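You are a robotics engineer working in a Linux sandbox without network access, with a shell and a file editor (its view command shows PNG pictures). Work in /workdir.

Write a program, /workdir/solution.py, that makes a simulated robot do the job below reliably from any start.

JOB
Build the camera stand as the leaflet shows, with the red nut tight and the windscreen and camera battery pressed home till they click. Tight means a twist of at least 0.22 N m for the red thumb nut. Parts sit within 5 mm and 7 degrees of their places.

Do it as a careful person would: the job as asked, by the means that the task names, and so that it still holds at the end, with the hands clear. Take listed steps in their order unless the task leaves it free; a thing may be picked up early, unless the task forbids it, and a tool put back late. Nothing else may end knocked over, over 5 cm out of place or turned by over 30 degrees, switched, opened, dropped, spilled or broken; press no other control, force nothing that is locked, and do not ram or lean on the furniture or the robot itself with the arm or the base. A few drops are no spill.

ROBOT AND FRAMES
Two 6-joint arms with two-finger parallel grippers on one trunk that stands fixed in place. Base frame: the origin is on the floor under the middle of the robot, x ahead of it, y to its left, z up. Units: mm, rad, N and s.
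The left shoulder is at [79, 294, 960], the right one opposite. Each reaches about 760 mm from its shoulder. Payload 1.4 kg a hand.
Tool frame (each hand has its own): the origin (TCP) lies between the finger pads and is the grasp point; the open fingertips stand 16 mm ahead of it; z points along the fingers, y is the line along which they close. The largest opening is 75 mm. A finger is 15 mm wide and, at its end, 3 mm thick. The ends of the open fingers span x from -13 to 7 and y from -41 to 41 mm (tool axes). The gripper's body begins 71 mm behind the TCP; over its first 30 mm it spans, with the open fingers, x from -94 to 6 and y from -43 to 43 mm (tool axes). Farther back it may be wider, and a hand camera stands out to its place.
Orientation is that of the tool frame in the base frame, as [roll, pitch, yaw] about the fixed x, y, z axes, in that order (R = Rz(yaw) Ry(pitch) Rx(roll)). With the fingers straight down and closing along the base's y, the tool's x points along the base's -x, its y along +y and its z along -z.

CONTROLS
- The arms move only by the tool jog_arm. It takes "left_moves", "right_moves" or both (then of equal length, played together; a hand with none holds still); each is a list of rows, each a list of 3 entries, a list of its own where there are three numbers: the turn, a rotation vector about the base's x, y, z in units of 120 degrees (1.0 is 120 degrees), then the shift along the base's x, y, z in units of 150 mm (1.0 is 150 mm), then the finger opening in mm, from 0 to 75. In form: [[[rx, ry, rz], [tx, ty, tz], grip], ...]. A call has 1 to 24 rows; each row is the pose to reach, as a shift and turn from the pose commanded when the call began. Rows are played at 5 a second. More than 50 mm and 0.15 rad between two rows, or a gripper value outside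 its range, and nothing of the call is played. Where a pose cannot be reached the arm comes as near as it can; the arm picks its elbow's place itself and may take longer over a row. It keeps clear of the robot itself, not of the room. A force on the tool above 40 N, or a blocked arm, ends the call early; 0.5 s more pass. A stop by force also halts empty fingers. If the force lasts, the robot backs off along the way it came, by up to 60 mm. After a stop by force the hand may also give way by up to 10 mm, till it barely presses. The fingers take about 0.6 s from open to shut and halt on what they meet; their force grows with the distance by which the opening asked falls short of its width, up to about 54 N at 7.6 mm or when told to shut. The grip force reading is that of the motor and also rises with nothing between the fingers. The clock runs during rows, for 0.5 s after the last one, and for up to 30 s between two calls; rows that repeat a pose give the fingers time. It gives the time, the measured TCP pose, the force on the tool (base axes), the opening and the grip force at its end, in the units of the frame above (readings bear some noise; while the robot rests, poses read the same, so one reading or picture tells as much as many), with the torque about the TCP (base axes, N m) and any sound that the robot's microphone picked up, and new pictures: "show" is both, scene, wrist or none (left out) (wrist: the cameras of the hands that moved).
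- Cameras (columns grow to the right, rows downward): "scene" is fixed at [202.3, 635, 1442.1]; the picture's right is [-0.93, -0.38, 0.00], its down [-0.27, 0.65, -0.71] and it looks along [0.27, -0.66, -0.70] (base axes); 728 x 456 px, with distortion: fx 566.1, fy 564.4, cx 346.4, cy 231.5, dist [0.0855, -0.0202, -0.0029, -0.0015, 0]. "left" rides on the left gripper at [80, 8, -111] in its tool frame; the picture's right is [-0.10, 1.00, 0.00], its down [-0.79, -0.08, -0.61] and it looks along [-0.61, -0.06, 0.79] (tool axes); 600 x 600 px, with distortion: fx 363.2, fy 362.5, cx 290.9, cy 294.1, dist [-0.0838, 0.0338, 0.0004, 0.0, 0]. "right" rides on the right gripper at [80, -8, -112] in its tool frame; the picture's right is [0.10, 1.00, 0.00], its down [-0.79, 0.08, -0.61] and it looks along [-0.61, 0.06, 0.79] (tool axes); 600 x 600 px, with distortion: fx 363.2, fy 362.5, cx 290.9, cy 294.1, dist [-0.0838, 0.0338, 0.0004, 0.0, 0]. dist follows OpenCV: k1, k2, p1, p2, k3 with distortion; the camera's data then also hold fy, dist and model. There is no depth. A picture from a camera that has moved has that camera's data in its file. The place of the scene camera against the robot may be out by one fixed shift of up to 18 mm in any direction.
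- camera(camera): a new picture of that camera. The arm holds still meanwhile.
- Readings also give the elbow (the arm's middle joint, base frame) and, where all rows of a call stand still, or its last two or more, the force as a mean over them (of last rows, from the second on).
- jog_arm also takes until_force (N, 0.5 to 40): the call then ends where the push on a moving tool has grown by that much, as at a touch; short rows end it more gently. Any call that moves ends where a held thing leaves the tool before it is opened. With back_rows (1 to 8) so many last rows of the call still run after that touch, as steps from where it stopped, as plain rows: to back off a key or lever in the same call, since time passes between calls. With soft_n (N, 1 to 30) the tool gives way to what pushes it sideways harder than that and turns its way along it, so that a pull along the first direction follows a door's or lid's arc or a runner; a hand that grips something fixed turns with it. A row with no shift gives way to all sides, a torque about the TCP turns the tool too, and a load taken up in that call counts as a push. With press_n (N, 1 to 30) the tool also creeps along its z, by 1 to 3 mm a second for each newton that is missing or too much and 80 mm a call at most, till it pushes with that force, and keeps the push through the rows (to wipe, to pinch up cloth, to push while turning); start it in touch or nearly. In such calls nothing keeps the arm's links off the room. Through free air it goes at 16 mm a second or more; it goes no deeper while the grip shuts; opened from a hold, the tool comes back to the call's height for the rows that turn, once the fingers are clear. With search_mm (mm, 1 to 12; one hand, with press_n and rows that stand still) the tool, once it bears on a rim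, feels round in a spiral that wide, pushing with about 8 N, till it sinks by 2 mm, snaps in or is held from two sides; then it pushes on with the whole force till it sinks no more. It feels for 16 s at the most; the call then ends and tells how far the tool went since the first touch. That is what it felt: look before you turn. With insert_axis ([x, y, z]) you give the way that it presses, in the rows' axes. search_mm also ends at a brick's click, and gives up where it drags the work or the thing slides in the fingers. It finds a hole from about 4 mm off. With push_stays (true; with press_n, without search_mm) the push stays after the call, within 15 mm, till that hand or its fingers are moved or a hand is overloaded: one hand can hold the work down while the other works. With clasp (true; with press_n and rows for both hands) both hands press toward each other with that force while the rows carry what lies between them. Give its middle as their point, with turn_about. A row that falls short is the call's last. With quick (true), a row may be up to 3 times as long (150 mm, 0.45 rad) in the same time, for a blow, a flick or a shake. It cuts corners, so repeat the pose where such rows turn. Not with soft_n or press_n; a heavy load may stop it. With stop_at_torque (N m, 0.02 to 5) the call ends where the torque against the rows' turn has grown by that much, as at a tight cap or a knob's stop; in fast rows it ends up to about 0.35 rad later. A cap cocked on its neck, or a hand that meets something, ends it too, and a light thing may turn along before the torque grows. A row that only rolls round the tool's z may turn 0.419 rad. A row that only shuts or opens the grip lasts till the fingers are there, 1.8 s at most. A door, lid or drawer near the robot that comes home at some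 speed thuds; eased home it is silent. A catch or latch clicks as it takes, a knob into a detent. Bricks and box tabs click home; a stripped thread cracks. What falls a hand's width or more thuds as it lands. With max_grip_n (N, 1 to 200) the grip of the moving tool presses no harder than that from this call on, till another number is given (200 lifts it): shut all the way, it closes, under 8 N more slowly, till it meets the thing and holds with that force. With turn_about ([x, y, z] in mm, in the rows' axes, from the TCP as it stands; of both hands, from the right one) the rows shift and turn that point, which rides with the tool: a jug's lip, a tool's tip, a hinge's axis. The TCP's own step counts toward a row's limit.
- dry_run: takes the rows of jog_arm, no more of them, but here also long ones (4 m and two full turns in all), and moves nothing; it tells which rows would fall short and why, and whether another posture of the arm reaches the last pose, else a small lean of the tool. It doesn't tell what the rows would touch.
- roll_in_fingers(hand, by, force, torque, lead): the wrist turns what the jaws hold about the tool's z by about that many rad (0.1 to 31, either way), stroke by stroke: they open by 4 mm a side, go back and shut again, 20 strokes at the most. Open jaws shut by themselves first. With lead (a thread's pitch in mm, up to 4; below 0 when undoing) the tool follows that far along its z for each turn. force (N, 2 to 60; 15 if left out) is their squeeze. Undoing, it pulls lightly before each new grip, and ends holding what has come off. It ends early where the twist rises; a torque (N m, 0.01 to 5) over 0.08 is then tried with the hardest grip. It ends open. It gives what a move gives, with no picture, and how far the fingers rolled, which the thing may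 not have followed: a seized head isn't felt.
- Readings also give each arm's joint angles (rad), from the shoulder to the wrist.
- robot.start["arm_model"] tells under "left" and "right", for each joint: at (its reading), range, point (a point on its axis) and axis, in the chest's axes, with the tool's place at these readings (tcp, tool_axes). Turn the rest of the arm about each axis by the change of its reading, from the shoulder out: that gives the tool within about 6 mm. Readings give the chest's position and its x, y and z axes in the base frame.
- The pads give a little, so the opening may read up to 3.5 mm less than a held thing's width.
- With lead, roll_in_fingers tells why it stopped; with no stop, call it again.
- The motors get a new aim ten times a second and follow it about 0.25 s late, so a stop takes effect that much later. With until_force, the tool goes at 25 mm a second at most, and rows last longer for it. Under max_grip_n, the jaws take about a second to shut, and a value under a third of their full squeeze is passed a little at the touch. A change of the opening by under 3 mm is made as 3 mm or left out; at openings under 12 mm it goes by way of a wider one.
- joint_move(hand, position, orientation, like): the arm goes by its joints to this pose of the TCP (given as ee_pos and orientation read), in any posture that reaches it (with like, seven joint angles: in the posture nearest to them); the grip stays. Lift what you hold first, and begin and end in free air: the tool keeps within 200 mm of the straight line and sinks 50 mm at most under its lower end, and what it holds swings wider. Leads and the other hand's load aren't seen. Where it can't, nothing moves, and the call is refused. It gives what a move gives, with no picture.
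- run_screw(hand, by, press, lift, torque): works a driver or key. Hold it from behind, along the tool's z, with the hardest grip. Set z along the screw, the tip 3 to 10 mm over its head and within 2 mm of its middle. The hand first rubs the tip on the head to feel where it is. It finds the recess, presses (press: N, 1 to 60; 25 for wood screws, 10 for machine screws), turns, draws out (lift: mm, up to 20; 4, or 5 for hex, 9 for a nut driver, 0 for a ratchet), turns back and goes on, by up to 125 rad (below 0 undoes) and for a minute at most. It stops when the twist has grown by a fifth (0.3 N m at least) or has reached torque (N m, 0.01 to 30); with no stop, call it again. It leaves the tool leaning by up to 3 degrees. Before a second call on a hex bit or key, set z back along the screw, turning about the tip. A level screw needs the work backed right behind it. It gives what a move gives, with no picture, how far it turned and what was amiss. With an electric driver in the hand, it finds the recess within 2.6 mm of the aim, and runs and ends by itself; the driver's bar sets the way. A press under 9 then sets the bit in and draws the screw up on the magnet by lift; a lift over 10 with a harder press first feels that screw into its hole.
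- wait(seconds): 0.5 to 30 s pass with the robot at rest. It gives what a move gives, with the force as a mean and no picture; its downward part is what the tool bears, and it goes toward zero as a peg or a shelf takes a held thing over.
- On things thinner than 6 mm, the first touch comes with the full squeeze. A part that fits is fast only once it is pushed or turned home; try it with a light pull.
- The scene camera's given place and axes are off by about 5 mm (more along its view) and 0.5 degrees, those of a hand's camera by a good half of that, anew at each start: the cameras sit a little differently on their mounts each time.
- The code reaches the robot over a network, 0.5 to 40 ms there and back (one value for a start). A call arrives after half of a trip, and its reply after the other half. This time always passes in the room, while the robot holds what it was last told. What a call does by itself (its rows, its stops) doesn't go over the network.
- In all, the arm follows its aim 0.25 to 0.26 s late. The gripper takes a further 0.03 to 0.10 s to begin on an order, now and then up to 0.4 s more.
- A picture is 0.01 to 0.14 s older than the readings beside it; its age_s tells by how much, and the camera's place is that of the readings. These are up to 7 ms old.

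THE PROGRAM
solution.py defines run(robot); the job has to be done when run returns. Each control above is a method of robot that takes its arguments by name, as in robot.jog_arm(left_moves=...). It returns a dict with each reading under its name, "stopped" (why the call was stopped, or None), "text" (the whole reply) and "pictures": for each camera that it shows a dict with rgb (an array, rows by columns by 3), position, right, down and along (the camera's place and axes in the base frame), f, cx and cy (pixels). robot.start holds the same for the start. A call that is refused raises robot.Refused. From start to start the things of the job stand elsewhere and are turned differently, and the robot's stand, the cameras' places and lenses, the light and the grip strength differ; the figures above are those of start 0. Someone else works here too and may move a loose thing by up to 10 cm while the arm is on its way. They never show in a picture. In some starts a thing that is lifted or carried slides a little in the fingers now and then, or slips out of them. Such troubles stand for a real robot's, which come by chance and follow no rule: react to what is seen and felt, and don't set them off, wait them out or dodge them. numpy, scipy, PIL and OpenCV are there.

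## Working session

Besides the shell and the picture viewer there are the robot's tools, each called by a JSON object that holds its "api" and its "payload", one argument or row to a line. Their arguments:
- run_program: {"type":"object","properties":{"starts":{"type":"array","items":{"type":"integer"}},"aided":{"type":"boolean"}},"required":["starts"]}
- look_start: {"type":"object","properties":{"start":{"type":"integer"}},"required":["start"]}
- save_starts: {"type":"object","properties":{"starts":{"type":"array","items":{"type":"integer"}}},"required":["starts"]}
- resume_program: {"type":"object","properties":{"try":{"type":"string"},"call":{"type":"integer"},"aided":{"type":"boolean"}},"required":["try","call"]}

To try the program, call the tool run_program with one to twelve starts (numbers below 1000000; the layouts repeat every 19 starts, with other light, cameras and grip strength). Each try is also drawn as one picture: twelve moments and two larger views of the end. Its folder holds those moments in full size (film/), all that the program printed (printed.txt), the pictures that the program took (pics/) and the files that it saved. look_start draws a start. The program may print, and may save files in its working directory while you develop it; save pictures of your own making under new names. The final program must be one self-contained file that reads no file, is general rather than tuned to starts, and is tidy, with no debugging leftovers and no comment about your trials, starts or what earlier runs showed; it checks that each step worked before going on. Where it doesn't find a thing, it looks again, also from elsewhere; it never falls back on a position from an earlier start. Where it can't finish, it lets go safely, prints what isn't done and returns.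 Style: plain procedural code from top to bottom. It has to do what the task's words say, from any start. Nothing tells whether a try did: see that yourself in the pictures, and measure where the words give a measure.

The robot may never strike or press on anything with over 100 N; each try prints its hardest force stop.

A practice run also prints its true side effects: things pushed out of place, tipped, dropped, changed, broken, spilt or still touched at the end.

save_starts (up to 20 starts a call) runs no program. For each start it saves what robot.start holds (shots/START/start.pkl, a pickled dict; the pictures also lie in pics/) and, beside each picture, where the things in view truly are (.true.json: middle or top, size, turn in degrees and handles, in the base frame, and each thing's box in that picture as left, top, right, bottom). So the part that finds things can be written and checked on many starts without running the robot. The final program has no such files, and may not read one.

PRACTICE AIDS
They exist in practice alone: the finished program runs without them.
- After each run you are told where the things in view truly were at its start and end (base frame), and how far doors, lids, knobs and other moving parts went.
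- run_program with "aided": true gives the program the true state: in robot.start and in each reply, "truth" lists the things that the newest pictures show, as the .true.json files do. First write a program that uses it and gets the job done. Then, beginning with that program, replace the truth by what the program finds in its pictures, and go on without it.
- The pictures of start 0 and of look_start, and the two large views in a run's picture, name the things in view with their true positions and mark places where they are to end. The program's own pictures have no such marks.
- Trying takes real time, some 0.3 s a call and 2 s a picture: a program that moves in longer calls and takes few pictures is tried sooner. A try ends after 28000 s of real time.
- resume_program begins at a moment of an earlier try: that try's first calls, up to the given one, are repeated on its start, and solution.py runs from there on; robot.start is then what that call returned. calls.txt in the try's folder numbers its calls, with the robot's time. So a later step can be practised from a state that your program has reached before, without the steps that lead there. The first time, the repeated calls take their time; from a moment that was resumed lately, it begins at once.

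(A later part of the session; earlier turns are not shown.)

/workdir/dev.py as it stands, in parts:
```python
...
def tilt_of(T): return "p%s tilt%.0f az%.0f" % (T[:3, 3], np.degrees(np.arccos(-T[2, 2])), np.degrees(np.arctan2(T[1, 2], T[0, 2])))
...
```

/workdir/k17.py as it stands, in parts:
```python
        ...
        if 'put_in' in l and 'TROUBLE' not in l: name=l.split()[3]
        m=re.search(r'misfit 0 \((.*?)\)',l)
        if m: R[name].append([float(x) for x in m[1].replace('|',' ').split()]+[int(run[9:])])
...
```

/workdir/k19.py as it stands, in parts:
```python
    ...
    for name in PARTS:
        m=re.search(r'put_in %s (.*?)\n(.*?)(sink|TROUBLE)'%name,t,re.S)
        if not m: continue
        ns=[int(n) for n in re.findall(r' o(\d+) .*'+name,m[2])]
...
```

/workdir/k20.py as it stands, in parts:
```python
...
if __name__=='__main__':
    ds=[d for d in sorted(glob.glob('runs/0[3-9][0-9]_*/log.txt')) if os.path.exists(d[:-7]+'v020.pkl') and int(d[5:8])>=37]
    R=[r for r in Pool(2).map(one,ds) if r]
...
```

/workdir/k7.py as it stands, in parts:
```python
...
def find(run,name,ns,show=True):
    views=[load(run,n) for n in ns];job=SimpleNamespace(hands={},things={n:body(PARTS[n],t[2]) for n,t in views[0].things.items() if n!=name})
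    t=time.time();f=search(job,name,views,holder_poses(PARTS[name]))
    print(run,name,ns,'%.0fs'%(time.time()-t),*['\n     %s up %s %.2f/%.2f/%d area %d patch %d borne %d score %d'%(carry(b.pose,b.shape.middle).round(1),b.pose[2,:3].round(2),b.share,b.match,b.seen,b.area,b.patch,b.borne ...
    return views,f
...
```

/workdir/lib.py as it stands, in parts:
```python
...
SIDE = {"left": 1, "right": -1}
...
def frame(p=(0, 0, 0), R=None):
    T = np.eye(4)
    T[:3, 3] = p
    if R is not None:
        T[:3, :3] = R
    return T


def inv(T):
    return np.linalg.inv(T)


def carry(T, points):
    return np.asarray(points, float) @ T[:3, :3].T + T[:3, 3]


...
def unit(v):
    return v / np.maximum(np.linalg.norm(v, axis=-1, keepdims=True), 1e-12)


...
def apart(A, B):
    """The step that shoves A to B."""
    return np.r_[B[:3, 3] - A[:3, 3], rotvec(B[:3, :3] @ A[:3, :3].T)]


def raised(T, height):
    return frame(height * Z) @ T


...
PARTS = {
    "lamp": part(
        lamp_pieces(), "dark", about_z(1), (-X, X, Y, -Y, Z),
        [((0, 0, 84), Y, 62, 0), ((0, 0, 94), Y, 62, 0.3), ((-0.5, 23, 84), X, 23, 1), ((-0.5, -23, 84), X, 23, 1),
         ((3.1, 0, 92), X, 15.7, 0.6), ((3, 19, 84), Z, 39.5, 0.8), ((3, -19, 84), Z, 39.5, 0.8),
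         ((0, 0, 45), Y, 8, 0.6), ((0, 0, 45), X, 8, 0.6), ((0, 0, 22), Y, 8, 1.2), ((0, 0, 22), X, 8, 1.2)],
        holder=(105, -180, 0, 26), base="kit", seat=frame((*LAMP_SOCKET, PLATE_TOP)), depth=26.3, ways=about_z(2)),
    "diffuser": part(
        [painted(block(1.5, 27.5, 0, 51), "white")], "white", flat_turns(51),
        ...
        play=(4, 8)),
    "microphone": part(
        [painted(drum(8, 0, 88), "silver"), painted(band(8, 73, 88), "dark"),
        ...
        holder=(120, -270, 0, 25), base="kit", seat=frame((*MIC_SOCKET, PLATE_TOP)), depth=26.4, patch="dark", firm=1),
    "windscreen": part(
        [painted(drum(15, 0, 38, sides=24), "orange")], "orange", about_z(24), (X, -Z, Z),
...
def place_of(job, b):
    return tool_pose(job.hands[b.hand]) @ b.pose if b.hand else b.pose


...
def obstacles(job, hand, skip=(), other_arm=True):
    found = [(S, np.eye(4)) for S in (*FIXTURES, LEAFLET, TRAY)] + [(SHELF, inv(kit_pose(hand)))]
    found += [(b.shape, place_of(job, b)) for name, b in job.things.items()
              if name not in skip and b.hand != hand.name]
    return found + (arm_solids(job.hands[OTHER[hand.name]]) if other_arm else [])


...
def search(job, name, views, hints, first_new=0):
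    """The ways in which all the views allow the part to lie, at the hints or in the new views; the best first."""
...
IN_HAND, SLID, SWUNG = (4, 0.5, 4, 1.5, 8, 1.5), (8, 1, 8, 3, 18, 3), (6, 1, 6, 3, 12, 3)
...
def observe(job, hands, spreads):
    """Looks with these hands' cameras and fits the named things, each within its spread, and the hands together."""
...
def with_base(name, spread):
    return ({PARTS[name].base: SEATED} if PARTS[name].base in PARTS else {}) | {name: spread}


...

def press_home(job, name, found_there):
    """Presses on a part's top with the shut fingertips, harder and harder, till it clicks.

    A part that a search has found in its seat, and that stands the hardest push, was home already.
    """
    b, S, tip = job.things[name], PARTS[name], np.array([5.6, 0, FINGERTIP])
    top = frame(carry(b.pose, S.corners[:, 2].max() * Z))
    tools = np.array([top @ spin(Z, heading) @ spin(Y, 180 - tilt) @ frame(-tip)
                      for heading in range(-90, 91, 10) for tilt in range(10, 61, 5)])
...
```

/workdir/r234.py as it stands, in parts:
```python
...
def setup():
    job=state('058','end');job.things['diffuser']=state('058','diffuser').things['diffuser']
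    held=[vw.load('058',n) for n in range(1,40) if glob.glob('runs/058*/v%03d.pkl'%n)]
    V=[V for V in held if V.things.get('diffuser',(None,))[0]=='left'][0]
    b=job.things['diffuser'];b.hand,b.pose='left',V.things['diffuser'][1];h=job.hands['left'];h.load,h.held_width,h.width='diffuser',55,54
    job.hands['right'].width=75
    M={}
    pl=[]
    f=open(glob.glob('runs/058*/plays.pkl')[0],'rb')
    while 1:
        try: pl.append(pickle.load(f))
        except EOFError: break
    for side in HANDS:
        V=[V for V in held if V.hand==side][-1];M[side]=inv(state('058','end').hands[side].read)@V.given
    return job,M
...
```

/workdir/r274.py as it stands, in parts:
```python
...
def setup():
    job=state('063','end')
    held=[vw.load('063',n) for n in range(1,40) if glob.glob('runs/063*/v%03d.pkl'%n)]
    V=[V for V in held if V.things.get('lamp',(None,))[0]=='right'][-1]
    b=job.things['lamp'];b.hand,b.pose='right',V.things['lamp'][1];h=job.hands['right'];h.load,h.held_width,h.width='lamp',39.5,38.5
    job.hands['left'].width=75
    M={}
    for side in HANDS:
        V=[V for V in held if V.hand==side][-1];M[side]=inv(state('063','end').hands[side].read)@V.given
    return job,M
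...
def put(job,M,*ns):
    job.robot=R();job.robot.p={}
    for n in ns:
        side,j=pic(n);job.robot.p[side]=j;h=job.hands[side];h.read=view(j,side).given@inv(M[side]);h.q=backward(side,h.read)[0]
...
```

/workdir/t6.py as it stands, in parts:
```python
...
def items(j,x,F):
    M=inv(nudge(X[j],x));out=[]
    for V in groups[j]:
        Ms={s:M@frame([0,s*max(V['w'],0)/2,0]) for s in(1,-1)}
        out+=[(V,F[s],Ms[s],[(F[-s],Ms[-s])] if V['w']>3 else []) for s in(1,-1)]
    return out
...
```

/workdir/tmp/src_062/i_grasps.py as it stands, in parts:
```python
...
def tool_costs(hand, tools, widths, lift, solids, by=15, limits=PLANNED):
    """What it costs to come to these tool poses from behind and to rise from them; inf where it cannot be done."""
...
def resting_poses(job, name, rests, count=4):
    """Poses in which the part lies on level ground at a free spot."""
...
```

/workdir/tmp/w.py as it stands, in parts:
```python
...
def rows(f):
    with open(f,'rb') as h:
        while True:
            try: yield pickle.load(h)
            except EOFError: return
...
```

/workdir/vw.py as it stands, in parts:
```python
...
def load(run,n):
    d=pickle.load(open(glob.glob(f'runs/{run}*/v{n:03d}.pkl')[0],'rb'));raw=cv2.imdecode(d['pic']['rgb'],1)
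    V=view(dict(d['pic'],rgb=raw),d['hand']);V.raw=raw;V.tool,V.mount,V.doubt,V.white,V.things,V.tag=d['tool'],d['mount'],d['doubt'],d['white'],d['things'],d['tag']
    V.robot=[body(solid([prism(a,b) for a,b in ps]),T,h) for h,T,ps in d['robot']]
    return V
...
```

View /workdir/tmp/m.png

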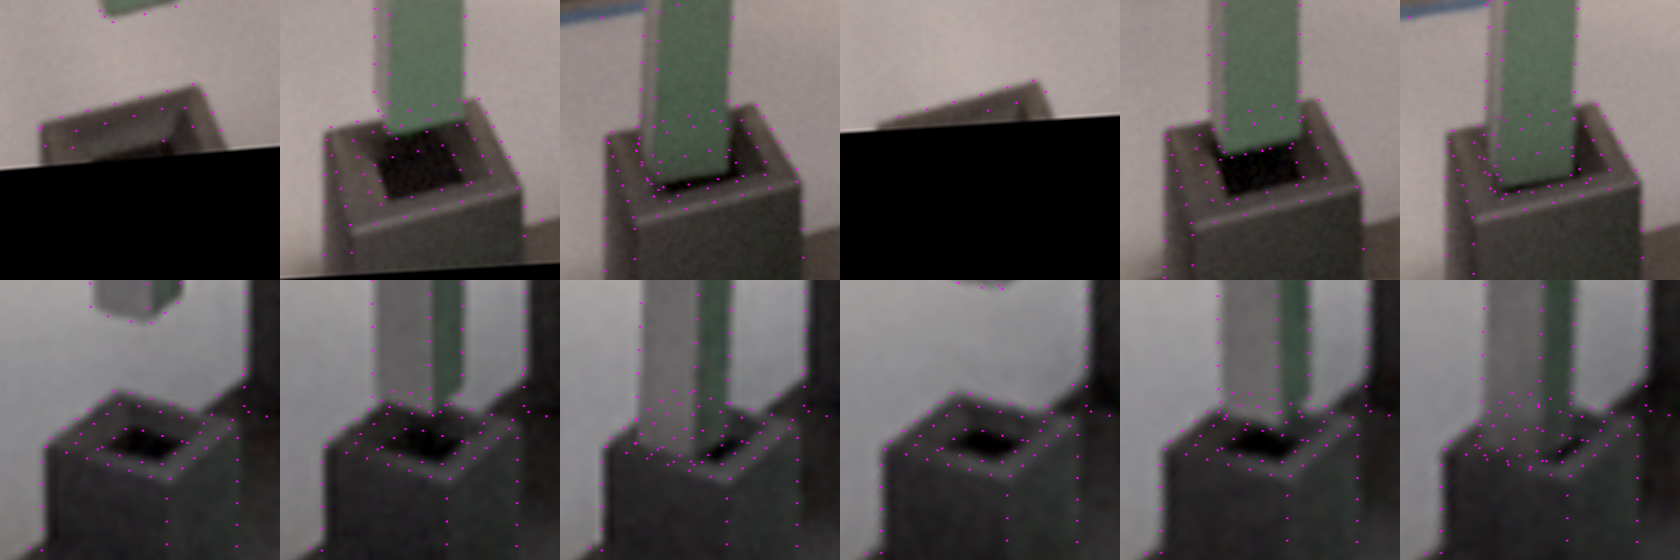

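```bash
cd /workdir && cat > k21.py <<'E'
from lib import *
import re,glob,collections,sys
SEAT={'lamp':(62.3,76.1,7),'microphone':(62.3,-76.2,7),'post':(62.3,0,7),'diffuser':(54.1,76.1,74),'windscreen':(62.3,-76.2,72),'arm':(62.3,0,167.3),'nut':(62.3,0,181.8),'camera':(-17.7,0,160.1),'battery':(-17.7,0,199.1)}
G=collections.defaultdict(list)
for d in sorted(glob.glob('runs/0[3-9][0-9]_*/log.txt')):
    run=d.split('/')[1];r=int(run[:3])
    if r<int(sys.argv[1]): continue
    t=open(d).read()
    for m in re.finditer(r'put_in (\w+) (.*?)\n(.*?)(DONE|TROUBLE)',t,re.S):
        name=m[1];body_=m[3]
        for seg in body_.split('sink ')[:-1]:
            seg=seg[seg.rfind('misfit'):]
            ev=[]
            for l in seg.split('\n'):
                a=re.search(r'lean (\d+) tip \[(.*?)\]',l)
                if a:
                    p=np.array(a[2].split(),float)-SEAT[name];ev.append((int(a[1]),*p.round(1)))
                if 'shake' in l: ev.append('S')
            G[name].append((run,m[2][m[2].find('tilt'):],ev))
for name,v in G.items():
    rim=PARTS[name].rim
    stuck=[x for x in v if any(e!='S' and e[3]>rim-4 for e in x[2])]
    print('==',name,len(v),'touch near rim',len(stuck),'shaken',sum('S' in x[2] for x in v))
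    if name in sys.argv[2:]:
        for run,tl,ev in stuck: print(run[:3]+run[9:],tl,' '.join(e if e=='S' else '%d(%.1f %.1f %.1f)'%(e[0],e[1],e[2],e[3]-rim) for e in ev if e=='S' or e[3]>rim-9))
E
python k21.py 37 lamp microphone post camera
```

```text
== lamp 161 touch near rim 37 shaken 1
03765 tilt90 az46 2(3.2 2.5 -1.8) 4(1.8 1.8 -2.1)
03766 tilt90 az30 2(2.1 1.1 -2.5) 4(1.7 0.6 -2.5)
03771 tilt60 az0 2(8.0 1.0 -4.3) 4(7.0 0.7 -3.8) 6(5.9 -0.6 -4.8) 8(4.8 -1.2 -6.0) 8(2.6 -1.0 -8.9)
04026 tilt74 az1 2(7.0 1.0 -3.8) 4(5.3 -0.4 -4.1) 6(3.4 -0.7 -5.9) 6(2.8 -0.3 -8.9)
04497 tilt90 az-0 2(4.1 1.7 -1.2) 2(0.3 -0.7 -4.8)
045113 tilt75 az-0 2(4.0 -0.5 -4.0) 4(4.0 -0.2 -3.8) 6(3.5 -0.7 -5.0) 8(2.6 -0.9 -6.0)
046116 tilt90 az0 2(2.9 0.8 -1.7) 4(1.5 -0.1 -2.3) 6(1.4 -0.7 -4.0) 6(0.9 -1.3 -6.2) 8(1.5 -1.2 -6.3) 8(0.7 -1.6 -8.5)
046121 tilt75 az1 2(6.5 1.6 -3.2) 4(4.7 0.1 -3.8) 6(3.7 -0.6 -5.2) 6(3.3 -0.7 -8.5)
046122 tilt90 az46 2(3.0 2.5 -1.8) 4(1.4 0.2 -3.3) 6(0.8 0.6 -5.0) 6(0.6 0.3 -7.2) 8(1.7 0.5 -7.1)
047128 tilt62 az-0 2(7.9 -0.4 -3.9) 4(5.9 -0.6 -4.5) 6(4.7 -1.4 -5.5) 8(4.0 -1.8 -7.4)
047129 tilt76 az3 2(6.9 1.0 -3.6) 4(4.4 -0.2 -4.7) 4(3.9 -0.2 -7.0)
047135 tilt90 az-0 2(2.4 0.3 -2.2) 4(1.7 -0.1 -2.4) 4(-1.2 0.1 -8.8)
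047136 tilt74 az-1 2(2.1 -0.6 -4.7) 4(1.9 -0.3 -3.7) 6(1.2 -0.2 -5.2) 8(0.8 -0.6 -6.1)
048140 tilt75 az1 2(8.0 -0.7 -3.7) 4(6.0 -1.8 -3.8) 6(4.9 -1.9 -4.4) 8(3.8 -1.5 -6.4)
048141 tilt89 az46 2(3.1 2.6 -0.9) 2(0.0 -0.3 -4.7)
049142 tilt90 az30 2(3.4 2.0 -1.4) 2(0.1 -0.7 -4.9)
049151 tilt74 az-0 2(2.8 -1.1 -4.1) 4(2.7 -0.7 -3.5) 6(1.9 -0.8 -4.6) 8(1.2 -1.3 -5.9)
049153 tilt70 az1 2(4.9 1.7 -3.8) 4(2.9 0.3 -5.8)
051170 tilt77 az-1 2(3.0 -1.5 -4.1) 4(2.6 -1.1 -3.2) 6(1.5 -1.2 -4.5)
051172 tilt78 az1 2(5.1 0.9 -4.0) 4(4.4 0.8 -3.6) 4(1.8 -0.6 -6.9)
051173 tilt90 az-0 2(2.4 0.2 -2.8) 4(2.2 -0.3 -2.9)
051174 tilt77 az1 2(2.4 -0.7 -4.0) 4(2.3 -0.6 -3.5) 6(2.0 -0.8 -4.2)
053179 tilt90 az46 2(2.6 3.1 -1.5) 4(1.0 1.2 -2.8) 4(0.6 0.2 -4.9) 6(0.7 0.3 -5.4) 8(0.7 0.6 -6.5)
053179 tilt90 az46 2(2.1 2.3 -2.3) 4(0.7 0.4 -2.9)
053180 tilt90 az30 2(3.1 -0.3 -3.2) 4(2.0 -0.9 -3.3)
054192 tilt90 az0 2(1.3 1.0 -1.5) S
054198 tilt89 az45 2(2.8 2.4 -1.9) 4(1.7 1.1 -2.6) 4(1.0 -0.4 -5.0) 6(0.7 -0.2 -6.0) 8(1.2 -0.5 -7.2)
054199 tilt90 az30 2(2.0 1.0 -2.9) 4(0.8 0.3 -3.3) 6(0.7 -0.3 -5.1)
055204 tilt60 az-0 2(10.7 0.1 -3.8) 4(9.4 0.3 -3.4) 6(8.2 -0.8 -4.0) 8(7.4 -1.3 -4.9)
055211 tilt90 az-0 2(3.8 0.9 -2.0) 4(1.8 -0.4 -3.2) 6(1.5 -0.9 -5.2)
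055212 tilt69 az2 2(2.8 -1.2 -4.2) 4(2.7 -0.9 -3.9)
056218 tilt90 az30 2(2.9 2.1 -1.6) 4(1.1 0.9 -2.4) 6(0.8 0.6 -4.1) 8(0.7 0.2 -6.1)
060246 tilt75 az0 2(2.3 -0.6 -4.1) 4(2.2 -0.4 -3.4) 6(1.5 -0.3 -4.4)
060249 tilt90 az0 2(2.1 0.7 -2.0) 4(1.2 -0.2 -2.8) 4(1.5 -1.2 -5.0) 6(1.1 -1.0 -5.6)
060253 tilt74 az-1 2(2.0 -1.1 -3.7) 4(1.7 -0.7 -3.5)
061246 tilt75 az0 2(3.5 -0.8 -3.9) 4(3.2 -0.2 -3.4) 6(2.4 -0.3 -4.5) 8(1.2 -0.5 -6.1)
061256 tilt90 az30 2(2.2 1.5 -2.7) 4(1.5 0.7 -2.9) 4(-0.5 -0.8 -7.8)
== diffuser 173 touch near rim 24 shaken 20
== microphone 133 touch near rim 1 shaken 0
046125 tilt56 az59 2(2.0 4.6 -4.2) 4(2.1 4.1 -3.5) 4(2.0 0.6 -7.6)
== windscreen 124 touch near rim 4 shaken 0
== post 127 touch near rim 55 shaken 0
03765 tilt73 az-0 2(7.5 1.0 -3.9) 4(5.5 0.3 -3.7) 6(4.6 -0.3 -4.7) 8(3.8 -0.5 -5.7)
03766 tilt73 az0 2(7.8 0.4 -4.1) 4(5.9 -0.1 -3.0) 6(5.2 -0.6 -3.4) 8(4.4 -0.6 -4.5)
03770 tilt61 az-1 2(3.9 0.7 -3.4) 4(4.4 0.1 -3.0)
03771 tilt60 az-0 2(7.2 1.2 -3.9) 4(6.6 0.4 -3.6) 4(4.7 -0.8 -5.7) 6(4.4 -0.8 -7.0)
03773 tilt59 az-0 2(6.3 0.5 -3.7) 4(6.8 -0.0 -3.1) 4(3.8 -2.0 -7.3)
03980 tilt60 az-0 2(7.0 0.6 -3.8) 4(4.6 -0.1 -4.9) 4(3.4 -0.8 -7.7)
04286 tilt59 az-0 2(4.3 1.2 -4.1) 4(4.4 0.7 -3.3) 4(1.5 -1.1 -7.7)
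04287 tilt72 az0 2(5.9 -0.3 -3.9) 4(5.0 0.0 -3.7) 4(2.0 -0.7 -8.0)
04392 tilt61 az0 2(6.8 0.5 -4.0) 4(6.5 0.1 -3.1) 4(3.4 -1.2 -6.3) 4(3.6 -1.4 -8.7)
045113 tilt59 az-0 2(3.9 1.2 -4.1) 4(4.3 1.0 -3.9)
04598 tilt61 az-0 2(8.3 -0.7 -2.7) 4(5.4 -0.1 -3.2) 6(4.6 -1.4 -5.0) 6(2.7 -1.6 -8.5)
046115 tilt71 az0 2(5.9 1.1 -4.0) 4(5.6 1.0 -3.3) 4(2.4 0.8 -7.9)
046116 tilt72 az0 2(7.6 0.6 -3.3) 4(6.2 -0.3 -3.6) 6(5.3 -0.5 -4.5) 8(4.9 -0.6 -5.5)
046117 tilt60 az-0 2(6.6 -0.0 -3.8) 4(5.0 -0.1 -3.8) 4(3.6 -1.8 -5.8) 6(3.3 -1.8 -7.0)
046119 tilt73 az0 2(4.6 0.9 -4.3) 4(4.5 0.6 -3.7) 6(3.8 0.6 -4.7)
046120 tilt61 az0 2(8.0 1.4 -3.8) 4(6.6 -0.7 -5.6) 6(6.3 -0.8 -6.5) 8(5.3 -0.7 -8.0)
046121 tilt62 az0 2(10.9 -0.5 -3.3) 4(8.8 0.3 -3.7) 6(7.8 -0.8 -4.3) 6(6.2 -0.5 -6.7) 6(5.8 -0.7 -8.7)
046123 tilt72 az0 2(7.3 0.5 -3.2) 4(5.6 -1.0 -3.1) 6(4.4 -1.3 -4.6) 6(1.5 -1.4 -8.2)
046124 tilt60 az-1 2(6.0 -0.2 -3.5) 4(5.8 -0.3 -3.0) 4(2.3 -1.1 -7.9)
046125 tilt72 az0 2(7.7 0.6 -3.4) 4(5.3 -0.5 -4.5) 6(4.2 -0.8 -6.4)
047128 tilt60 az0 2(8.2 -0.1 -3.8) 4(6.9 -0.1 -3.9) 6(5.8 -1.4 -4.9)
047130 tilt61 az-0 2(6.1 0.0 -3.6) 4(3.4 -0.8 -5.5)
047132 tilt60 az-1 2(6.0 1.6 -4.0) 4(5.7 1.3 -3.5) 4(2.9 -0.2 -8.7)
047137 tilt59 az-0 2(7.6 0.9 -3.8) 4(6.6 0.7 -3.7) 4(4.5 -0.5 -5.7) 6(4.2 -0.3 -6.6)
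048141 tilt74 az0 2(8.9 -0.2 -3.1) 4(6.3 -0.1 -4.1) 6(5.3 -1.3 -5.0) 8(4.2 -0.9 -6.4)
049144 tilt73 az0 2(6.3 0.3 -2.9) 4(4.0 0.5 -3.6) 4(2.4 -0.6 -6.7)
049149 tilt60 az-0 2(8.4 0.5 -4.0) 4(7.4 0.3 -3.7) 4(3.9 -1.3 -8.0)
049150 tilt60 az-0 2(1.4 1.7 -1.2) 2(-0.6 1.0 -3.5)
051169 tilt72 az0 2(4.4 0.8 -4.2) 4(4.2 0.2 -3.9)
051172 tilt71 az-0 2(6.9 0.9 -3.6) 2(3.3 -0.3 -5.8) 4(3.1 -0.5 -7.7)
051173 tilt60 az0 2(8.0 0.0 -3.5) 4(6.2 -0.9 -3.9) 4(5.2 -1.6 -6.2) 6(5.5 -1.3 -8.0)
051174 tilt61 az-0 2(9.4 0.5 -3.8) 4(6.9 -0.1 -4.3) 6(5.9 -1.7 -6.2)
051175 tilt60 az-0 2(8.3 -0.0 -3.0) 4(5.6 0.1 -3.9) 4(3.5 -1.3 -7.5)
051176 tilt72 az0 2(4.4 1.3 -3.2) 4(4.4 1.1 -2.7) 6(3.0 1.7 -4.4)
053179 tilt73 az0 2(7.6 1.2 -3.6) 4(5.6 0.7 -3.9) 6(4.2 -0.0 -4.7) 8(3.6 0.1 -5.5)
053180 tilt72 az0 2(6.6 -1.7 -3.3) 4(5.2 -1.3 -2.7) 6(3.9 -0.9 -3.0) 8(3.6 -1.3 -3.9)
053181 tilt60 az-0 2(5.2 0.5 -4.2) 4(5.5 0.0 -3.7)
053182 tilt72 az-0 2(6.1 0.7 -3.9) 4(3.7 -0.2 -5.6) 4(2.7 -0.2 -8.8)
053184 tilt62 az-0 2(3.5 1.6 -4.4) 4(3.6 1.2 -3.9) 6(2.7 0.9 -4.6)
053185 tilt60 az-0 2(9.5 -0.3 -3.8) 4(7.8 -0.1 -3.5) 6(6.6 -0.9 -4.7)
053186 tilt60 az-0 2(7.7 0.7 -4.2) 4(7.5 0.4 -3.4) 4(4.9 -0.6 -6.6) 6(5.0 -0.6 -8.5)
054191 tilt72 az0 2(4.2 0.6 -3.3) 4(3.8 0.4 -2.5) 4(0.1 0.8 -7.3)
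054193 tilt61 az-0 2(7.6 -0.2 -3.6) 4(5.3 -0.0 -3.8) 4(4.3 -1.4 -5.8) 6(3.9 -1.5 -7.7)
054196 tilt73 az-0 2(5.6 0.1 -2.2) 4(3.1 0.0 -3.5) 6(1.9 -0.6 -5.2)
054197 tilt60 az-0 2(10.1 0.1 -3.7) 4(8.8 -0.3 -3.5) 6(7.6 -1.7 -4.3) 8(6.7 -1.9 -5.0)
054198 tilt71 az0 2(6.9 -0.4 -3.5) 4(5.7 0.6 -3.5) 6(4.6 0.4 -4.6) 8(3.7 -0.2 -5.4)
055204 tilt60 az-0 2(6.4 -0.5 -3.8) 4(5.0 -0.1 -3.6) 6(4.1 -0.9 -4.9)
055211 tilt60 az-0 2(7.8 0.8 -3.6) 4(7.9 0.0 -2.7) 4(5.2 -0.9 -5.3) 4(5.2 -0.8 -7.6) 6(5.1 -0.5 -8.6)
055213 tilt60 az-0 2(7.9 0.9 -3.8) 4(5.6 -0.6 -4.7) 6(4.5 -0.4 -6.5)
056214 tilt73 az0 2(3.3 0.8 -3.4) 4(3.6 0.6 -2.9) 4(-0.4 -0.4 -8.2)
056215 tilt61 az-0 2(8.5 0.9 -3.8) 4(7.6 0.5 -4.0) 6(6.6 -0.9 -5.1) 6(5.5 -0.5 -7.1)
056216 tilt61 az-0 2(8.3 0.2 -2.7) 4(6.5 0.8 -3.5) 6(5.5 -0.2 -4.5) 6(3.8 -0.2 -7.0) 8(3.3 -0.2 -8.9)
056218 tilt61 az0 2(9.6 -1.1 -3.5) 4(8.6 -1.5 -3.6) 6(7.3 -2.0 -3.5) 8(6.7 -2.2 -4.4)
056219 tilt59 az-0 2(5.2 1.1 -3.7) 4(3.9 -0.4 -5.3)
056220 tilt72 az0 2(6.7 -0.1 -2.8) 2(3.5 0.2 -5.3) 4(3.6 0.2 -6.2) 4(2.2 -0.8 -8.9)
== arm 126 touch near rim 20 shaken 1
== nut 130 touch near rim 11 shaken 6
== camera 127 touch near rim 0 shaken 0
== battery 136 touch near rim 25 shaken 11
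```

```bash
cd /workdir && sed -n 85,135p src/i_grasps.py; cat > t8.py <<'E'
from r274 import *
job,M=setup();hand=job.hands['right']
put(job,M,106,107);observe(job,[job.hands['right'],job.hands['left']],with_base('lamp',IN_HAND));put(job,M,112)
name,b=hand.load,job.things['lamp']
S, hanging = b.shape, frame(R=place_of(job, b)[:3, :3])
hanging = frame(-carry(hanging, S.middle) * [1, 1, 0] - carry(hanging, S.corners)[:, 2].min() * Z) @ hanging
poses = [pose @ T for pose in resting_poses(job, name, S.rests[:max(S.firm, 1)], 6) for T in S.turns];n=len(poses)
poses += resting_poses(job, name, [hanging], 6);print(n,len(poses))
tools = np.reshape([raised(pose, height) @ inv(b.pose) for height in (3, 10, 25) for pose in poses], (-1, 4, 4))
widths, solids = np.full(len(tools), hand.held_width), obstacles(job, hand, (), False)
c=0
for k in np.flatnonzero(tool_costs(hand, tools, widths, 60, None, 10) < np.inf):
    if tool_costs(hand, tools[[k]], widths[[k]], 60, solids, 10)[0] < np.inf:
        P=poses[k%len(poses)];print(k//len(poses),k%len(poses),carry(P,S.middle),'up',P[2,:3],tilt_of(tools[k]));c+=1
        if c>25: break
E
python t8.py
```

```text
def seat_of(job, name):
    S = PARTS[name]
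    return S.seat if S.base == "kit" else job.things[S.base].pose @ S.seat


def lift_for(job, name):
    """How far a part has to rise to be clear of its holder or its seat."""
    S, pose = PARTS[name], job.things[name].pose
    if S.holder and np.linalg.norm(carry(pose, S.middle)[:2] - S.holder[:2]) < 10 and abs(pose[2, 2]) > 0.9:
        return S.holder[3] + 18
    if is_due(job, name) and offset(S, pose, seat_of(job, name))[0] < S.depth + 5:
        return S.depth + 18
    return FREE_LIFT


def free_spots(job, name, count):
    """Level spots on the plate or the board that are far from all else, the best first."""
    left, reach = job.hands["left"], min(PARTS[name].radius, 50) + 6
    spots = level_grid(BOARD, 10, 0).reshape(-1, 3)
    spots[:, 2] = ground(spots)
    spots = spots[within(PLATE, spots, -reach) | (within(BOARD, spots, -reach) & ~within(PLATE, spots, reach))]
    free = room(spots[:, None] + np.outer([15, 60, 120, 170], Z), obstacles(job, left, (name,), False), 110, False)
    out_of_the_way = np.linalg.norm(carry(kit_pose(left), spots)[:, :2] - (370, 0), axis=1)
    score, found = np.where(free > 0.6 * reach, free - 0.25 * out_of_the_way, -np.inf), []
    while len(found) < count and score.max() > -np.inf:
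        found.append(spots[score.argmax()])
        score[np.linalg.norm(spots - found[-1], axis=1) < 440 / count] = -np.inf
    return found


def resting_poses(job, name, rests, count=4):
    """Poses in which the part lies on level ground at a free spot."""
    poses = [frame(spot) @ T @ rest for spot in free_spots(job, name, count) for rest in rests for T in about_z(12)]
    points = spread_over(np.reshape(poses, (-1, 4, 4)), PARTS[name].skin[::8])
    free = room(points, obstacles(job, job.hands["left"], (name,), False), floor=False)
    sunk = (ground(points, 3) - points[..., 2]).max(1)
    return [pose for pose, fits in zip(poses, (free > 10) & (sunk < 1)) if fits]


def meeting_poses(job, S):
    """Poses over the table in which a part might be passed from hand to hand."""
    chance, count = np.random.default_rng(0), 40000
    poses = np.tile(np.eye(4), (count, 1, 1))
    poses[:, :3, :3] = Rotation.random(count, chance).as_matrix()
    poses[:, :3, 3] = chance.uniform((-155, -240, 60), (-70, 240, 220), (count, 3))
    poses[:, 1, 3] -= kit_pose(job.hands["left"])[1, 3]
    return poses @ frame(-S.middle)


281 353
0 282 [-100.    170.     52.16] up [0.01 0.04 1.  ] p[-90. 152.  86.] tilt93 az44
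1 282 [-100.    170.     52.16] up [0.01 0.04 1.  ] p[-90. 152.  93.] tilt93 az44
1 305 [-20.    40.    59.16] up [0.01 0.04 1.  ] p[-20.  19. 100.] tilt93 az14
2 84 [-20.  -40.   37.8] up [ 0. -1.  0.] p[-20.  -8.  83.] tilt76 az2
2 144 [-20.   40.   37.8] up [ 0. -1.  0.] p[-20.  72.  83.] tilt76 az2
2 145 [-20.   40.   37.8] up [ 0. -1.  0.] p[-35.  68.  83.] tilt76 az32
2 282 [-100.    170.     52.16] up [0.01 0.04 1.  ] p[-90. 152. 108.] tilt93 az44
2 283 [-100.    170.     52.16] up [0.01 0.04 1.  ] p[-82. 159. 108.] tilt93 az74
2 305 [-20.    40.    59.16] up [0.01 0.04 1.  ] p[-20.  19. 115.] tilt93 az14
```

```bash
cd /workdir && cat > k22.py <<'E'
from lib import *
import re,glob,collections,sys,pickle
np.set_printoptions(precision=1,suppress=True,linewidth=200)
name=sys.argv[1];rows=[]
for d in sorted(glob.glob('runs/0[4-9][0-9]_*/log.txt')):
    run=d.split('/')[1];r=int(run[:3])
    if r<int(sys.argv[2]): continue
    t=open(d).read()
    m=re.search(r'put_in %s (.*?)\n(.*?)\[(\d+) \d+s\] sink (\d+) reached (\S+)'%name,t,re.S)
    if not m: continue
    end,n=int(m[3]),int(m[4]);on=int(re.findall(r' o(\d+) ',m[2])[-1]);mis=re.findall(r'misfit \S+ (\(.*?\))',m[2])[-1]
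    try: tip=pickle.load(open(d[:-7]+'v%03d.pkl'%on,'rb'))['things'][name];f=open(d[:-7]+'plays.pkl','rb')
    except Exception: continue
    P=[]
    while 1:
        try: P.append(pickle.load(f))
        except EOFError: break
    P=[p for p in P if p['hand']==tip[0]];k=[i for i,p in enumerate(P) if p['call']>end-n][0]
    a=P[k-1];L=frame(tip[1][:3,3]);rad=unit((a['read'][:3,3]-[79,294*SIDE[a['hand']],0])*[1,1,0]);R=np.array([rad,np.cross(Z,rad),Z])
    def rel(T,A): s=apart(A@L,T@L);return np.r_[R@s[:3],np.degrees(R@s[3:])]
    e=np.array(mis[1:-1].replace('|',' ').split(),float)
    tl=m[1][m[1].find('tilt'):]
    rows.append((tl,run[:3]+run[9:],a['hand'][0],round(np.linalg.norm(a['read'][:3,3]-[79,294*SIDE[a['hand']],960])),'err',-R@e[:3],'slack',rel(a['aim'],a['read'])[:3],'moved',rel(P[k]['read'],a['read']),n,m[5]))
for r in sorted(rows,key=lambda r:(r[0][:5],r[3])): print(*r)
E
python k22.py lamp 53
```

```text
tilt15 az-0 061255 l 492 err [-0.7  0.4 -1. ] slack [2.2 0.8 1.8] moved [ 1.2  1.  -6.9  0.  -0.2  0.1] 4 -0.3
tilt30 az-90 055202 l 427 err [0.  0.4 0.6] slack [ 0.3 -1.2 -0.8] moved [-0.1 -0.2 -9.5 -0.1  0.1  0.2] 3 0.5
tilt30 az-91 054194 l 473 err [ 0.7 -0.2  1. ] slack [ 0.8 -2.3 -0.1] moved [-0.   0.1 -8.9 -0.  -0.  -0.1] 4 -0.0
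tilt30 az-89 055213 l 473 err [-0.2  0.6 -0.9] slack [ 1.  -1.1  0.5] moved [ 1.3 -0.3 -6.  -0.1 -0.2 -0. ] 4 0.1
tilt30 az0 060244 l 491 err [-0.5  0.1 -0.6] slack [1.7 0.3 0.1] moved [ 0.5  0.1 -8.2  0.1 -0.1  0.1] 4 -0.1
tilt31 az-0 056225 l 492 err [ 0.3 -0.3  1. ] slack [ 0.9  0.6 -1.2] moved [ -0.    0.7 -11.3   0.    0.1   0.2] 3 0.1
tilt45 az-0 060240 l 424 err [-0.1  0.3  0.7] slack [ 2.9 -1.2 -0.7] moved [  0.3  -0.6 -11.2   0.    0.1   0. ] 3 -0.0
tilt44 az0 053183 l 425 err [ 0.3  0.4 -0.3] slack [ 0.9 -0.4  0.2] moved [ -0.5  -0.2 -10.1  -0.1   0.2  -0.1] 3 0.1
tilt45 az0 061259 l 425 err [-0.4  0.7 -0.1] slack [ 2.7 -1.7  0.1] moved [ 0.7  0.1 -7.5  0.  -0.1  0. ] 11 3.4
tilt45 az-1 053178 l 457 err [0.5 0.3 0.7] slack [1.2 0.2 0.1] moved [-0.1  0.1 -9.9 -0.   0.   0.1] 3 0.4
tilt46 az0 053182 l 469 err [-0.9 -0.2 -0.5] slack [1.9 0.2 0. ] moved [ 0.7  1.  -8.   0.1 -0.2 -0.2] 4 -0.1
tilt46 az0 056220 l 469 err [ 0.1 -0.2 -1.1] slack [2.3 0.9 1.9] moved [ 1.   0.7 -6.1  0.2 -0.2 -0. ] 13 4.4
tilt45 az0 061258 l 470 err [-0.3 -0.3  0.2] slack [ 1.6  1.1 -0.6] moved [ 0.7  0.6 -7.9  0.2 -0.2 -0.1] 3 1.0
tilt45 az-0 055205 l 471 err [ 0.2 -0.   1.5] slack [ 1.7  1.4 -1.1] moved [  0.5   0.2 -10.4   0.    0.1   0. ] 3 -0.0
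tilt46 az1 055210 l 492 err [0.7 0.4 1.1] slack [ 1.9 -0.8 -1. ] moved [ -0.3  -0.3 -10.1  -0.    0.   -0.1] 3 0.1
tilt45 az0 054190 l 532 err [0.3 0.3 1.4] slack [ 1.8  0.7 -0.8] moved [ -0.3  -0.9 -10.9   0.1   0.2  -0.1] 3 0.6
tilt45 az-0 055209 l 533 err [0.6 0.3 1. ] slack [ 1.4 -0.4 -0.5] moved [-0.5 -1.1 -9.3 -0.1 -0.  -0.1] 3 0.4
tilt45 az1 060247 l 533 err [ 0.1 -0.7 -0.1] slack [ 1.4 -1.   0.2] moved [ 0.2  0.2 -7.7  0.1 -0.1  0. ] 7 1.5
tilt44 az0 060241 l 555 err [0.5 0.7 1.7] slack [2.1 0.1 0.1] moved [ 0.3  0.4 -8.8  0.  -0.  -0.1] 4 0.1
tilt45 az1 061260 l 556 err [-0.1 -0.3  0.6] slack [ 2.9  0.2 -0.3] moved [ 0.5  0.1 -8.2  0.   0.   0. ] 4 0.0
tilt47 az0 056222 l 557 err [ 0.2 -0.2  1.3] slack [ 1.9  0.3 -0.1] moved [ 0.4  0.2 -9.   0.2  0.1  0.1] 4 -0.1
tilt47 az1 053184 l 558 err [-0.6  0.   0.8] slack [ 2.  -1.  -0.8] moved [ 0.6 -0.4 -9.5  0.1 -0.2 -0. ] 3 0.5
tilt45 az1 055203 l 558 err [ 0.3  0.1 -0.1] slack [1.4 0.6 0.1] moved [ 0.2  0.4 -8.   0.1 -0.1  0. ] 3 1.0
tilt44 az1 056214 r 586 err [ 0.1 -0.3  0.8] slack [ 1.5 -0.1  0.7] moved [ 0.1 -0.6 -8.  -0.  -0.  -0.1] 4 0.0
tilt45 az1 054195 r 588 err [ 0.3 -0.2  0.6] slack [ 1.4 -0.5  0.3] moved [-0.5  0.1 -8.   0.1 -0.1  0. ] 4 0.0
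tilt63 az0 060243 l 473 err [0.1 0.  1. ] slack [2.3 0.3 1.3] moved [ 1.1  0.  -8.5  0.  -0.2 -0.2] 10 8.1
tilt60 az0 053187 l 482 err [0.6 0.2 1.5] slack [ 1.6 -0.   0.1] moved [-0.2 -0.3 -9.4  0.1 -0.1  0. ] 4 0.1
tilt60 az-0 055204 l 488 err [ 0.2 -0.3  1.7] slack [2.2 1.5 0.3] moved [ 1.1  0.3 -9.7  0.2 -0.2 -0. ] 7 19.6
tilt61 az-0 055206 l 490 err [ 0.1 -0.4  1. ] slack [1.7 1.4 0.9] moved [ -0.5   1.4 -10.3  -0.    0.    0.2] 3 -0.3
tilt60 az1 053185 l 496 err [-0.3 -0.8  0.6] slack [2.9 0.5 1.5] moved [ 1.7  0.7 -8.3  0.2 -0.3 -0.1] 11 4.1
tilt61 az1 060242 l 496 err [-0.4 -0.2  0.1] slack [ 2.1 -0.3  0.9] moved [ 1.2 -0.4 -8.3  0.2 -0.2  0. ] 10 7.3
tilt60 az-0 061261 l 497 err [-0.2 -0.8 -0.5] slack [2.  1.1 1.8] moved [ 1.1  0.9 -7.2  0.1 -0.3  0.2] 10 8.5
tilt60 az1 056223 l 499 err [0. 0. 0.] slack [2.2 0.4 1.4] moved [ 0.4  0.3 -8.   0.2 -0.3  0.1] 10 8.5
tilt62 az2 053188 l 509 err [ 0.5  0.1 -0.2] slack [ 1.3 -0.8  0.9] moved [ 0.1 -0.1 -7.5  0.2  0.1 -0. ] 11 8.0
tilt60 az-0 055207 l 509 err [0.4 0.1 0.1] slack [0.8 0.7 0.7] moved [ 0.2 -0.5 -8.  -0.  -0.1  0. ] 11 8.1
tilt61 az0 060245 l 510 err [-0.9 -0.3 -1.2] slack [1.9 1.2 2.4] moved [ 0.8  0.9 -6.5  0.  -0.1  0. ] 12 6.0
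tilt60 az1 053181 l 530 err [-0.5 -0.4  0.5] slack [2.8 1.2 0.9] moved [ 1.3 -0.3 -8.3  0.1 -0.1 -0. ] 11 1.7
tilt60 az-0 056219 l 530 err [-0.5 -0.2 -0.2] slack [2.3 0.9 1.1] moved [ 0.4  0.2 -8.  -0.1 -0.2 -0. ] 4 -0.2
tilt61 az-3 061257 l 531 err [ 0.2 -0.7  1. ] slack [2.6 1.2 0.8] moved [ 1.5  1.8 -8.8  0.1 -0.4  0.1] 10 10.7
tilt61 az1 054200 l 532 err [0.1 0.5 0.4] slack [ 2.4 -0.   1.4] moved [-0.4 -0.2 -8.9 -0.  -0.1 -0.1] 4 0.4
tilt60 az90 056216 r 625 err [0.  0.  1.1] slack [ 1.9  1.5 -0. ] moved [ -0.1   0.6 -10.    0.   -0.2   0. ] 3 0.4
tilt60 az90 061254 r 625 err [-0.5 -0.2 -1.3] slack [1.3 0.5 1.9] moved [ 0.6 -0.7 -6.4 -0.  -0.2 -0.1] 4 1.5
tilt69 az2 055212 r 642 err [ 0.4  0.1 -0.4] slack [ 0.6 -0.8 -0.5] moved [ 0.3  0.  -7.1 -0.1 -0.2 -0.2] 8 1.5
tilt75 az-1 056221 l 431 err [0.2 0.4 0.2] slack [1.8 0.2 1.1] moved [ 0.7  0.6 -7.8  0.  -0.2  0.1] 11 2.6
tilt76 az-1 054201 l 454 err [-0.1 -0.6  0.9] slack [2.1 0.3 0.6] moved [ 0.6  0.2 -8.9  0.  -0.2  0.1] 10 1.0
tilt75 az1 054197 l 459 err [-0.2 -0.5  0.3] slack [ 3.  -0.4  2.3] moved [ 0.7  1.  -8.4  0.  -0.1  0. ] 4 -0.1
tilt75 az0 056224 l 472 err [0.4 0.4 1. ] slack [ 2.7 -1.4  0.7] moved [-0.2  0.1 -9.2 -0.  -0.1  0. ] 3 -0.3
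tilt75 az-0 061262 l 472 err [0.1 0.1 1.3] slack [ 1.9 -0.3  1.1] moved [ 0.4  0.5 -9.9 -0.  -0.1  0.1] 10 2.7
tilt74 az0 053186 l 474 err [ 0.2 -0.7 -0.8] slack [ 1.7 -0.3  1.7] moved [ 0.   0.2 -6.2  0.  -0.3  0.1] 12 7.5
tilt75 az1 054191 l 495 err [ 0.4 -0.   0.6] slack [ 2.  -0.1  0.9] moved [-0.3  0.3 -9.7 -0.  -0.1 -0.1] 3 0.3
tilt75 az1 060248 l 498 err [ 1.1 -0.2 -0.1] slack [1.2 0.9 0. ] moved [-1.  -1.2 -9.5  0.1  0.4 -0.1] 3 -0.5
tilt75 az0 061246 r 612 err [0.6 0.4 0.3] slack [ 1.4 -1.4  1.2] moved [ 0.2 -1.2 -8.1 -0.2 -0.3 -0.4] 7 19.0
tilt74 az0 053189 r 613 err [0.4 0.4 1.6] slack [ 1.7 -0.3  0.3] moved [ 0.1 -0.7 -9.8 -0.2 -0.1 -0.3] 8 2.7
tilt75 az-0 055208 r 613 err [-0.3 -0.5 -0.7] slack [2.1 0.4 2. ] moved [ 0.6 -0.  -6.7 -0.1 -0.1 -0.2] 9 -1.1
tilt75 az0 060246 r 613 err [ 0.7  0.1 -1.2] slack [ 1.6 -0.4  2.3] moved [ 0.   0.1 -6.3 -0.1 -0.1 -0.1] 7 3.5
tilt74 az0 060250 r 641 err [-0.1  0.5  1.5] slack [ 2.1  1.2 -1.8] moved [ -0.3  -0.4 -11.5   0.   -0.    0.1] 3 0.5
tilt73 az1 056215 r 643 err [-0.3  0.9  0.4] slack [ 2.  -0.7  1. ] moved [ 0.7 -0.8 -8.2 -0.1 -0.3 -0.2] 9 0.2
tilt74 az-0 058234 r 644 err [-0.1  0.4  0.8] slack [ 2.2 -0.3  0.8] moved [ 0.2 -0.6 -8.7 -0.1 -0.  -0.2] 7 2.4
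tilt74 az-0 061234 r 644 err [0.2 0.7 0.9] slack [ 1.3 -1.8 -0.5] moved [-0.4 -1.1 -8.8 -0.2 -0.1 -0.2] 7 -0.6
tilt73 az-1 054196 r 645 err [0.2 0.5 0.4] slack [ 1.  -0.4  1.5] moved [-0.7 -0.1 -7.6 -0.1  0.  -0.1] 4 0.3
tilt74 az-1 060253 r 645 err [ 0.5 -0.4 -0.6] slack [1.5 0.3 1.7] moved [-0.5  0.1 -6.4 -0.   0.  -0.1] 8 -0.7
tilt76 az-2 054193 r 646 err [-0.6  0.2  0.9] slack [ 1.9 -0.7 -0.2] moved [ 0.4  0.  -9.3  0.  -0.2 -0. ] 7 -1.3
tilt89 az45 054198 r 688 err [-0.5 -0.9 -0.7] slack [ 1.1 -0.1  2.2] moved [ 1.7  0.6 -6.1 -0.  -0.5 -0. ] 9 15.7
tilt90 az30 056218 r 658 err [ 0.6 -0.3  0.8] slack [0.6 0.3 1.5] moved [ 0.4  0.3 -8.2  0.  -0.3  0. ] 7 18.4
tilt90 az30 061256 r 658 err [ 0.2  0.3 -1.8] slack [ 0.4 -1.3  3.5] moved [ 0.  -0.1 -6.1 -0.  -0.1 -0.1] 7 2.4
tilt90 az30 054199 r 659 err [-0.5  0.5  1.1] slack [ 0.9 -1.5  1.5] moved [ 0.4 -0.1 -8.7  0.1 -0.1 -0. ] 7 -2.5
tilt90 az30 053180 r 660 err [ 0.1 -0.2  0.5] slack [ 0.7 -0.4  1.9] moved [-0.  -0.7 -8.5  0.1 -0.1 -0. ] 7 -1.5
tilt90 az0 054192 r 668 err [ 0.1 -0.5 -1.1] slack [1.6 0.5 1.5] moved [ 1.6  0.5 -5.4  0.1 -0.7 -0. ] 7 -0.2
tilt90 az-0 055211 r 669 err [ 0.5 -0.1  1. ] slack [-0.2 -0.8  0.9] moved [ 1.   0.1 -8.2  0.1 -0.2 -0. ] 7 -0.3
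tilt90 az0 061249 r 669 err [ 0.6 -0.2  1.6] slack [-0.4  0.2  1.7] moved [ -1.2   0.8 -10.7  -0.    0.1   0.1] 4 1.4
tilt90 az0 060249 r 670 err [-0.4 -0.1 -0.2] slack [1.1 0.6 2.6] moved [ 0.4  0.6 -6.7  0.1 -0.4 -0. ] 8 -1.6
tilt91 az14 056217 r 687 err [-0.4  0.2  0.9] slack [ 1.2 -1.   2.3] moved [  0.4   0.7 -10.4   0.1   0.1   0.1] 3 0.4
tilt90 az46 053179 r 690 err [-0.3 -0.4  1.3] slack [ 1.2 -0.3  3.1] moved [ 0.5  0.  -9.1 -0.  -0.2  0.1] 9 16.7
tilt91 az15 063274 r 697 err [-0.2 -0.1  1. ] slack [1.1 0.2 2.9] moved [  0.5   0.2 -10.    0.    0.    0. ] 9 0.5
```

```bash
cd /workdir && cat > k23.py <<'E'
from lib import *
import re,glob,collections,sys
G=collections.defaultdict(list)
for d in sorted(glob.glob('runs/0[3-9][0-9]_*/log.txt')):
    run=d.split('/')[1];r=int(run[:3])
    if r<int(sys.argv[1]): continue
    t=open(d).read()
    for m in re.finditer(r'put_in (\w+) (.*?)\n(.*?)(DONE|TROUBLE[^\n]*)',t,re.S):
        a=re.search(r'misfit 0 \((.*?)\)',m[3]);s=re.findall(r'sink \d+ reached (\S+)',m[3])
        if a and s:
            e=np.array(a[1].replace('|',' ').split(),float);top=PARTS[m[1]].depth if m[1]=='lamp' else PARTS[m[1]].rim
            G[m[1]].append((round(-e[2]-top,1),round(float(s[-1])-top,1),run[:3]+run[9:],len(s),m[4][:4]+'P'*('press_home' in m[3])))
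for k,v in G.items():
    v.sort(reverse=True);print(k,len(v),'retries',sum(x[3]>1 for x in v),'pressed',sum('P' in x[4][4:] for x in v));print('   ',' '.join('%.1f/%.1f:%s,%d%s'%x for x in v[:10]))
E
python k23.py 37; grep -n "\.rim" src/*.py
```

```text
lamp 161 retries 0 pressed 0
    -1.3/-9.6:053179,1TROU -2.6/-9.9:046122,1DONE -2.7/-10.6:054198,1DONE -3.1/-6.7:055204,1DONE -10.7/-7.9:056218,1DONE -11.3/-9.0:046116,1DONE -11.4/-14.5:04033,1DONE -11.8/-7.3:061246,1DONE -12.1/-15.6:061257,1DONE -12.3/-7.1:047136,1DONE
diffuser 160 retries 8 pressed 0
    -20.7/-22.4:055202,2TROU -21.6/-23.4:046119,1DONE -22.2/-24.5:060246,1DONE -22.8/-24.7:060246,1TROU -22.9/-23.6:056214,1DONE -22.9/-23.6:049146,1DONE -23.0/-23.6:03771,1DONE -23.2/-23.7:048140,1DONE -23.2/-23.7:047130,1DONE -23.3/-23.6:055203,1DONE
microphone 133 retries 0 pressed 0
    -5.5/-7.4:049149,1DONE -5.9/-8.4:03769,1DONE -6.1/-8.3:054191,1DONE -6.8/-9.3:047126,1DONE -7.4/-10.7:053187,1DONE -9.0/-10.4:049152,1DONE -9.5/-25.2:049143,1DONE -13.0/-16.1:056216,1DONE -13.5/-17.0:051168,1DONE -15.2/-19.2:04392,1DONE
windscreen 124 retries 0 pressed 124
    -19.1/-19.5:04287,1DONEP -19.4/-19.7:051173,1DONEP -19.4/-19.8:051177,1DONEP -19.4/-20.1:049153,1DONEP -19.4/-20.3:04393,1DONEP -19.5/-19.9:056215,1DONEP -19.5/-19.9:053181,1DONEP -19.5/-20.0:051174,1DONEP -19.6/-20.2:046120,1DONEP -19.7/-19.5:054195,1DONEP
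post 127 retries 0 pressed 0
    3.0/-5.8:054197,1TROU -0.9/-5.3:056218,1TROU -2.7/-5.3:03766,1DONE -3.2/-4.5:053180,1DONE -3.5/-6.6:053179,1DONE -3.7/-6.8:03984,1DONE -3.9/-6.7:03765,1DONE -6.2/-6.8:054198,1DONE -8.3/-9.9:03764,1DONE -8.3/-15.7:056215,1DONE
arm 126 retries 0 pressed 0
    -9.5/-10.6:046117,1DONE -9.8/-12.7:051168,1DONE -10.1/-11.4:054195,1DONE -10.2/-11.8:051177,1DONE -10.2/-12.0:053184,1DONE -10.4/-11.3:051176,1DONE -10.6/-12.2:046114,1DONE -10.8/-11.6:03769,1DONE -10.8/-12.0:049145,1DONE -10.9/-11.8:056221,1DONE
nut 124 retries 0 pressed 0
    -5.9/-6.4:053180,1DONE -5.9/-6.4:047137,1DONE -6.0/-6.6:054198,1DONE -6.0/-6.6:045113,1DONE -6.0/-6.6:03773,1DONE -6.1/-6.4:051166,1DONE -6.2/-6.5:047127,1DONE -6.2/-6.5:04287,1DONE -6.2/-6.5:03769,1DONE -6.2/-6.6:054192,1DONE
camera 127 retries 0 pressed 0
    -20.3/-20.8:056222,1DONE -20.4/-20.9:03770,1DONE -20.7/-21.7:055202,1DONE -20.8/-20.9:03766,1DONE -20.9/-20.9:051166,1DONE -21.0/-21.1:051169,1DONE -21.1/-20.0:056225,1DONE -21.1/-21.2:054198,1DONE -21.1/-21.4:055210,1DONE -21.1/-21.8:049153,1DONE
battery 18 retries 4 pressed 9
    -5.2/-20.7:051168,1DONEP -15.4/-17.4:04287,1TROU -15.5/-33.7:051174,1TROU -15.6/-24.2:04598,1DONEP -16.1/-23.4:053183,1DONEP -16.3/-31.3:046121,1TROUP -16.5/-23.8:055207,1DONEP -18.0/-18.4:04187,1TROU -18.1/-31.5:055205,1DONEP -18.1/-35.1:047132,1DONEP
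src/h_finding.py:329:        hints += [raised(seat_of(job, name), height) @ spin(axis, lean) for height in np.arange(0, S.rim + 4, 5)
src/k_fitting.py:82:        outside = now > S.rim - 1.5
src/k_fitting.py:83:        goal = max(now - (4 if force else 11), S.rim - (1 if force else 4) if outside else S.slack - 2)
src/k_fitting.py:91:        if now < S.rim - 2 or not force:
src/k_fitting.py:116:    inside = np.linalg.norm(step[:2]) < 5 and -8 < step[2] < b.shape.rim - 2 and size(step)[1] < 9
src/k_fitting.py:143:        if sink(job, hand, home) < S.rim - 4 or name in job.fast:
src/k_fitting.py:150:        if -step[2] > S.rim - 2 or abs(step[1]) > 3.5 or size(step)[1] > 13 or S.thin and abs(step[5]) > 0.08:
```

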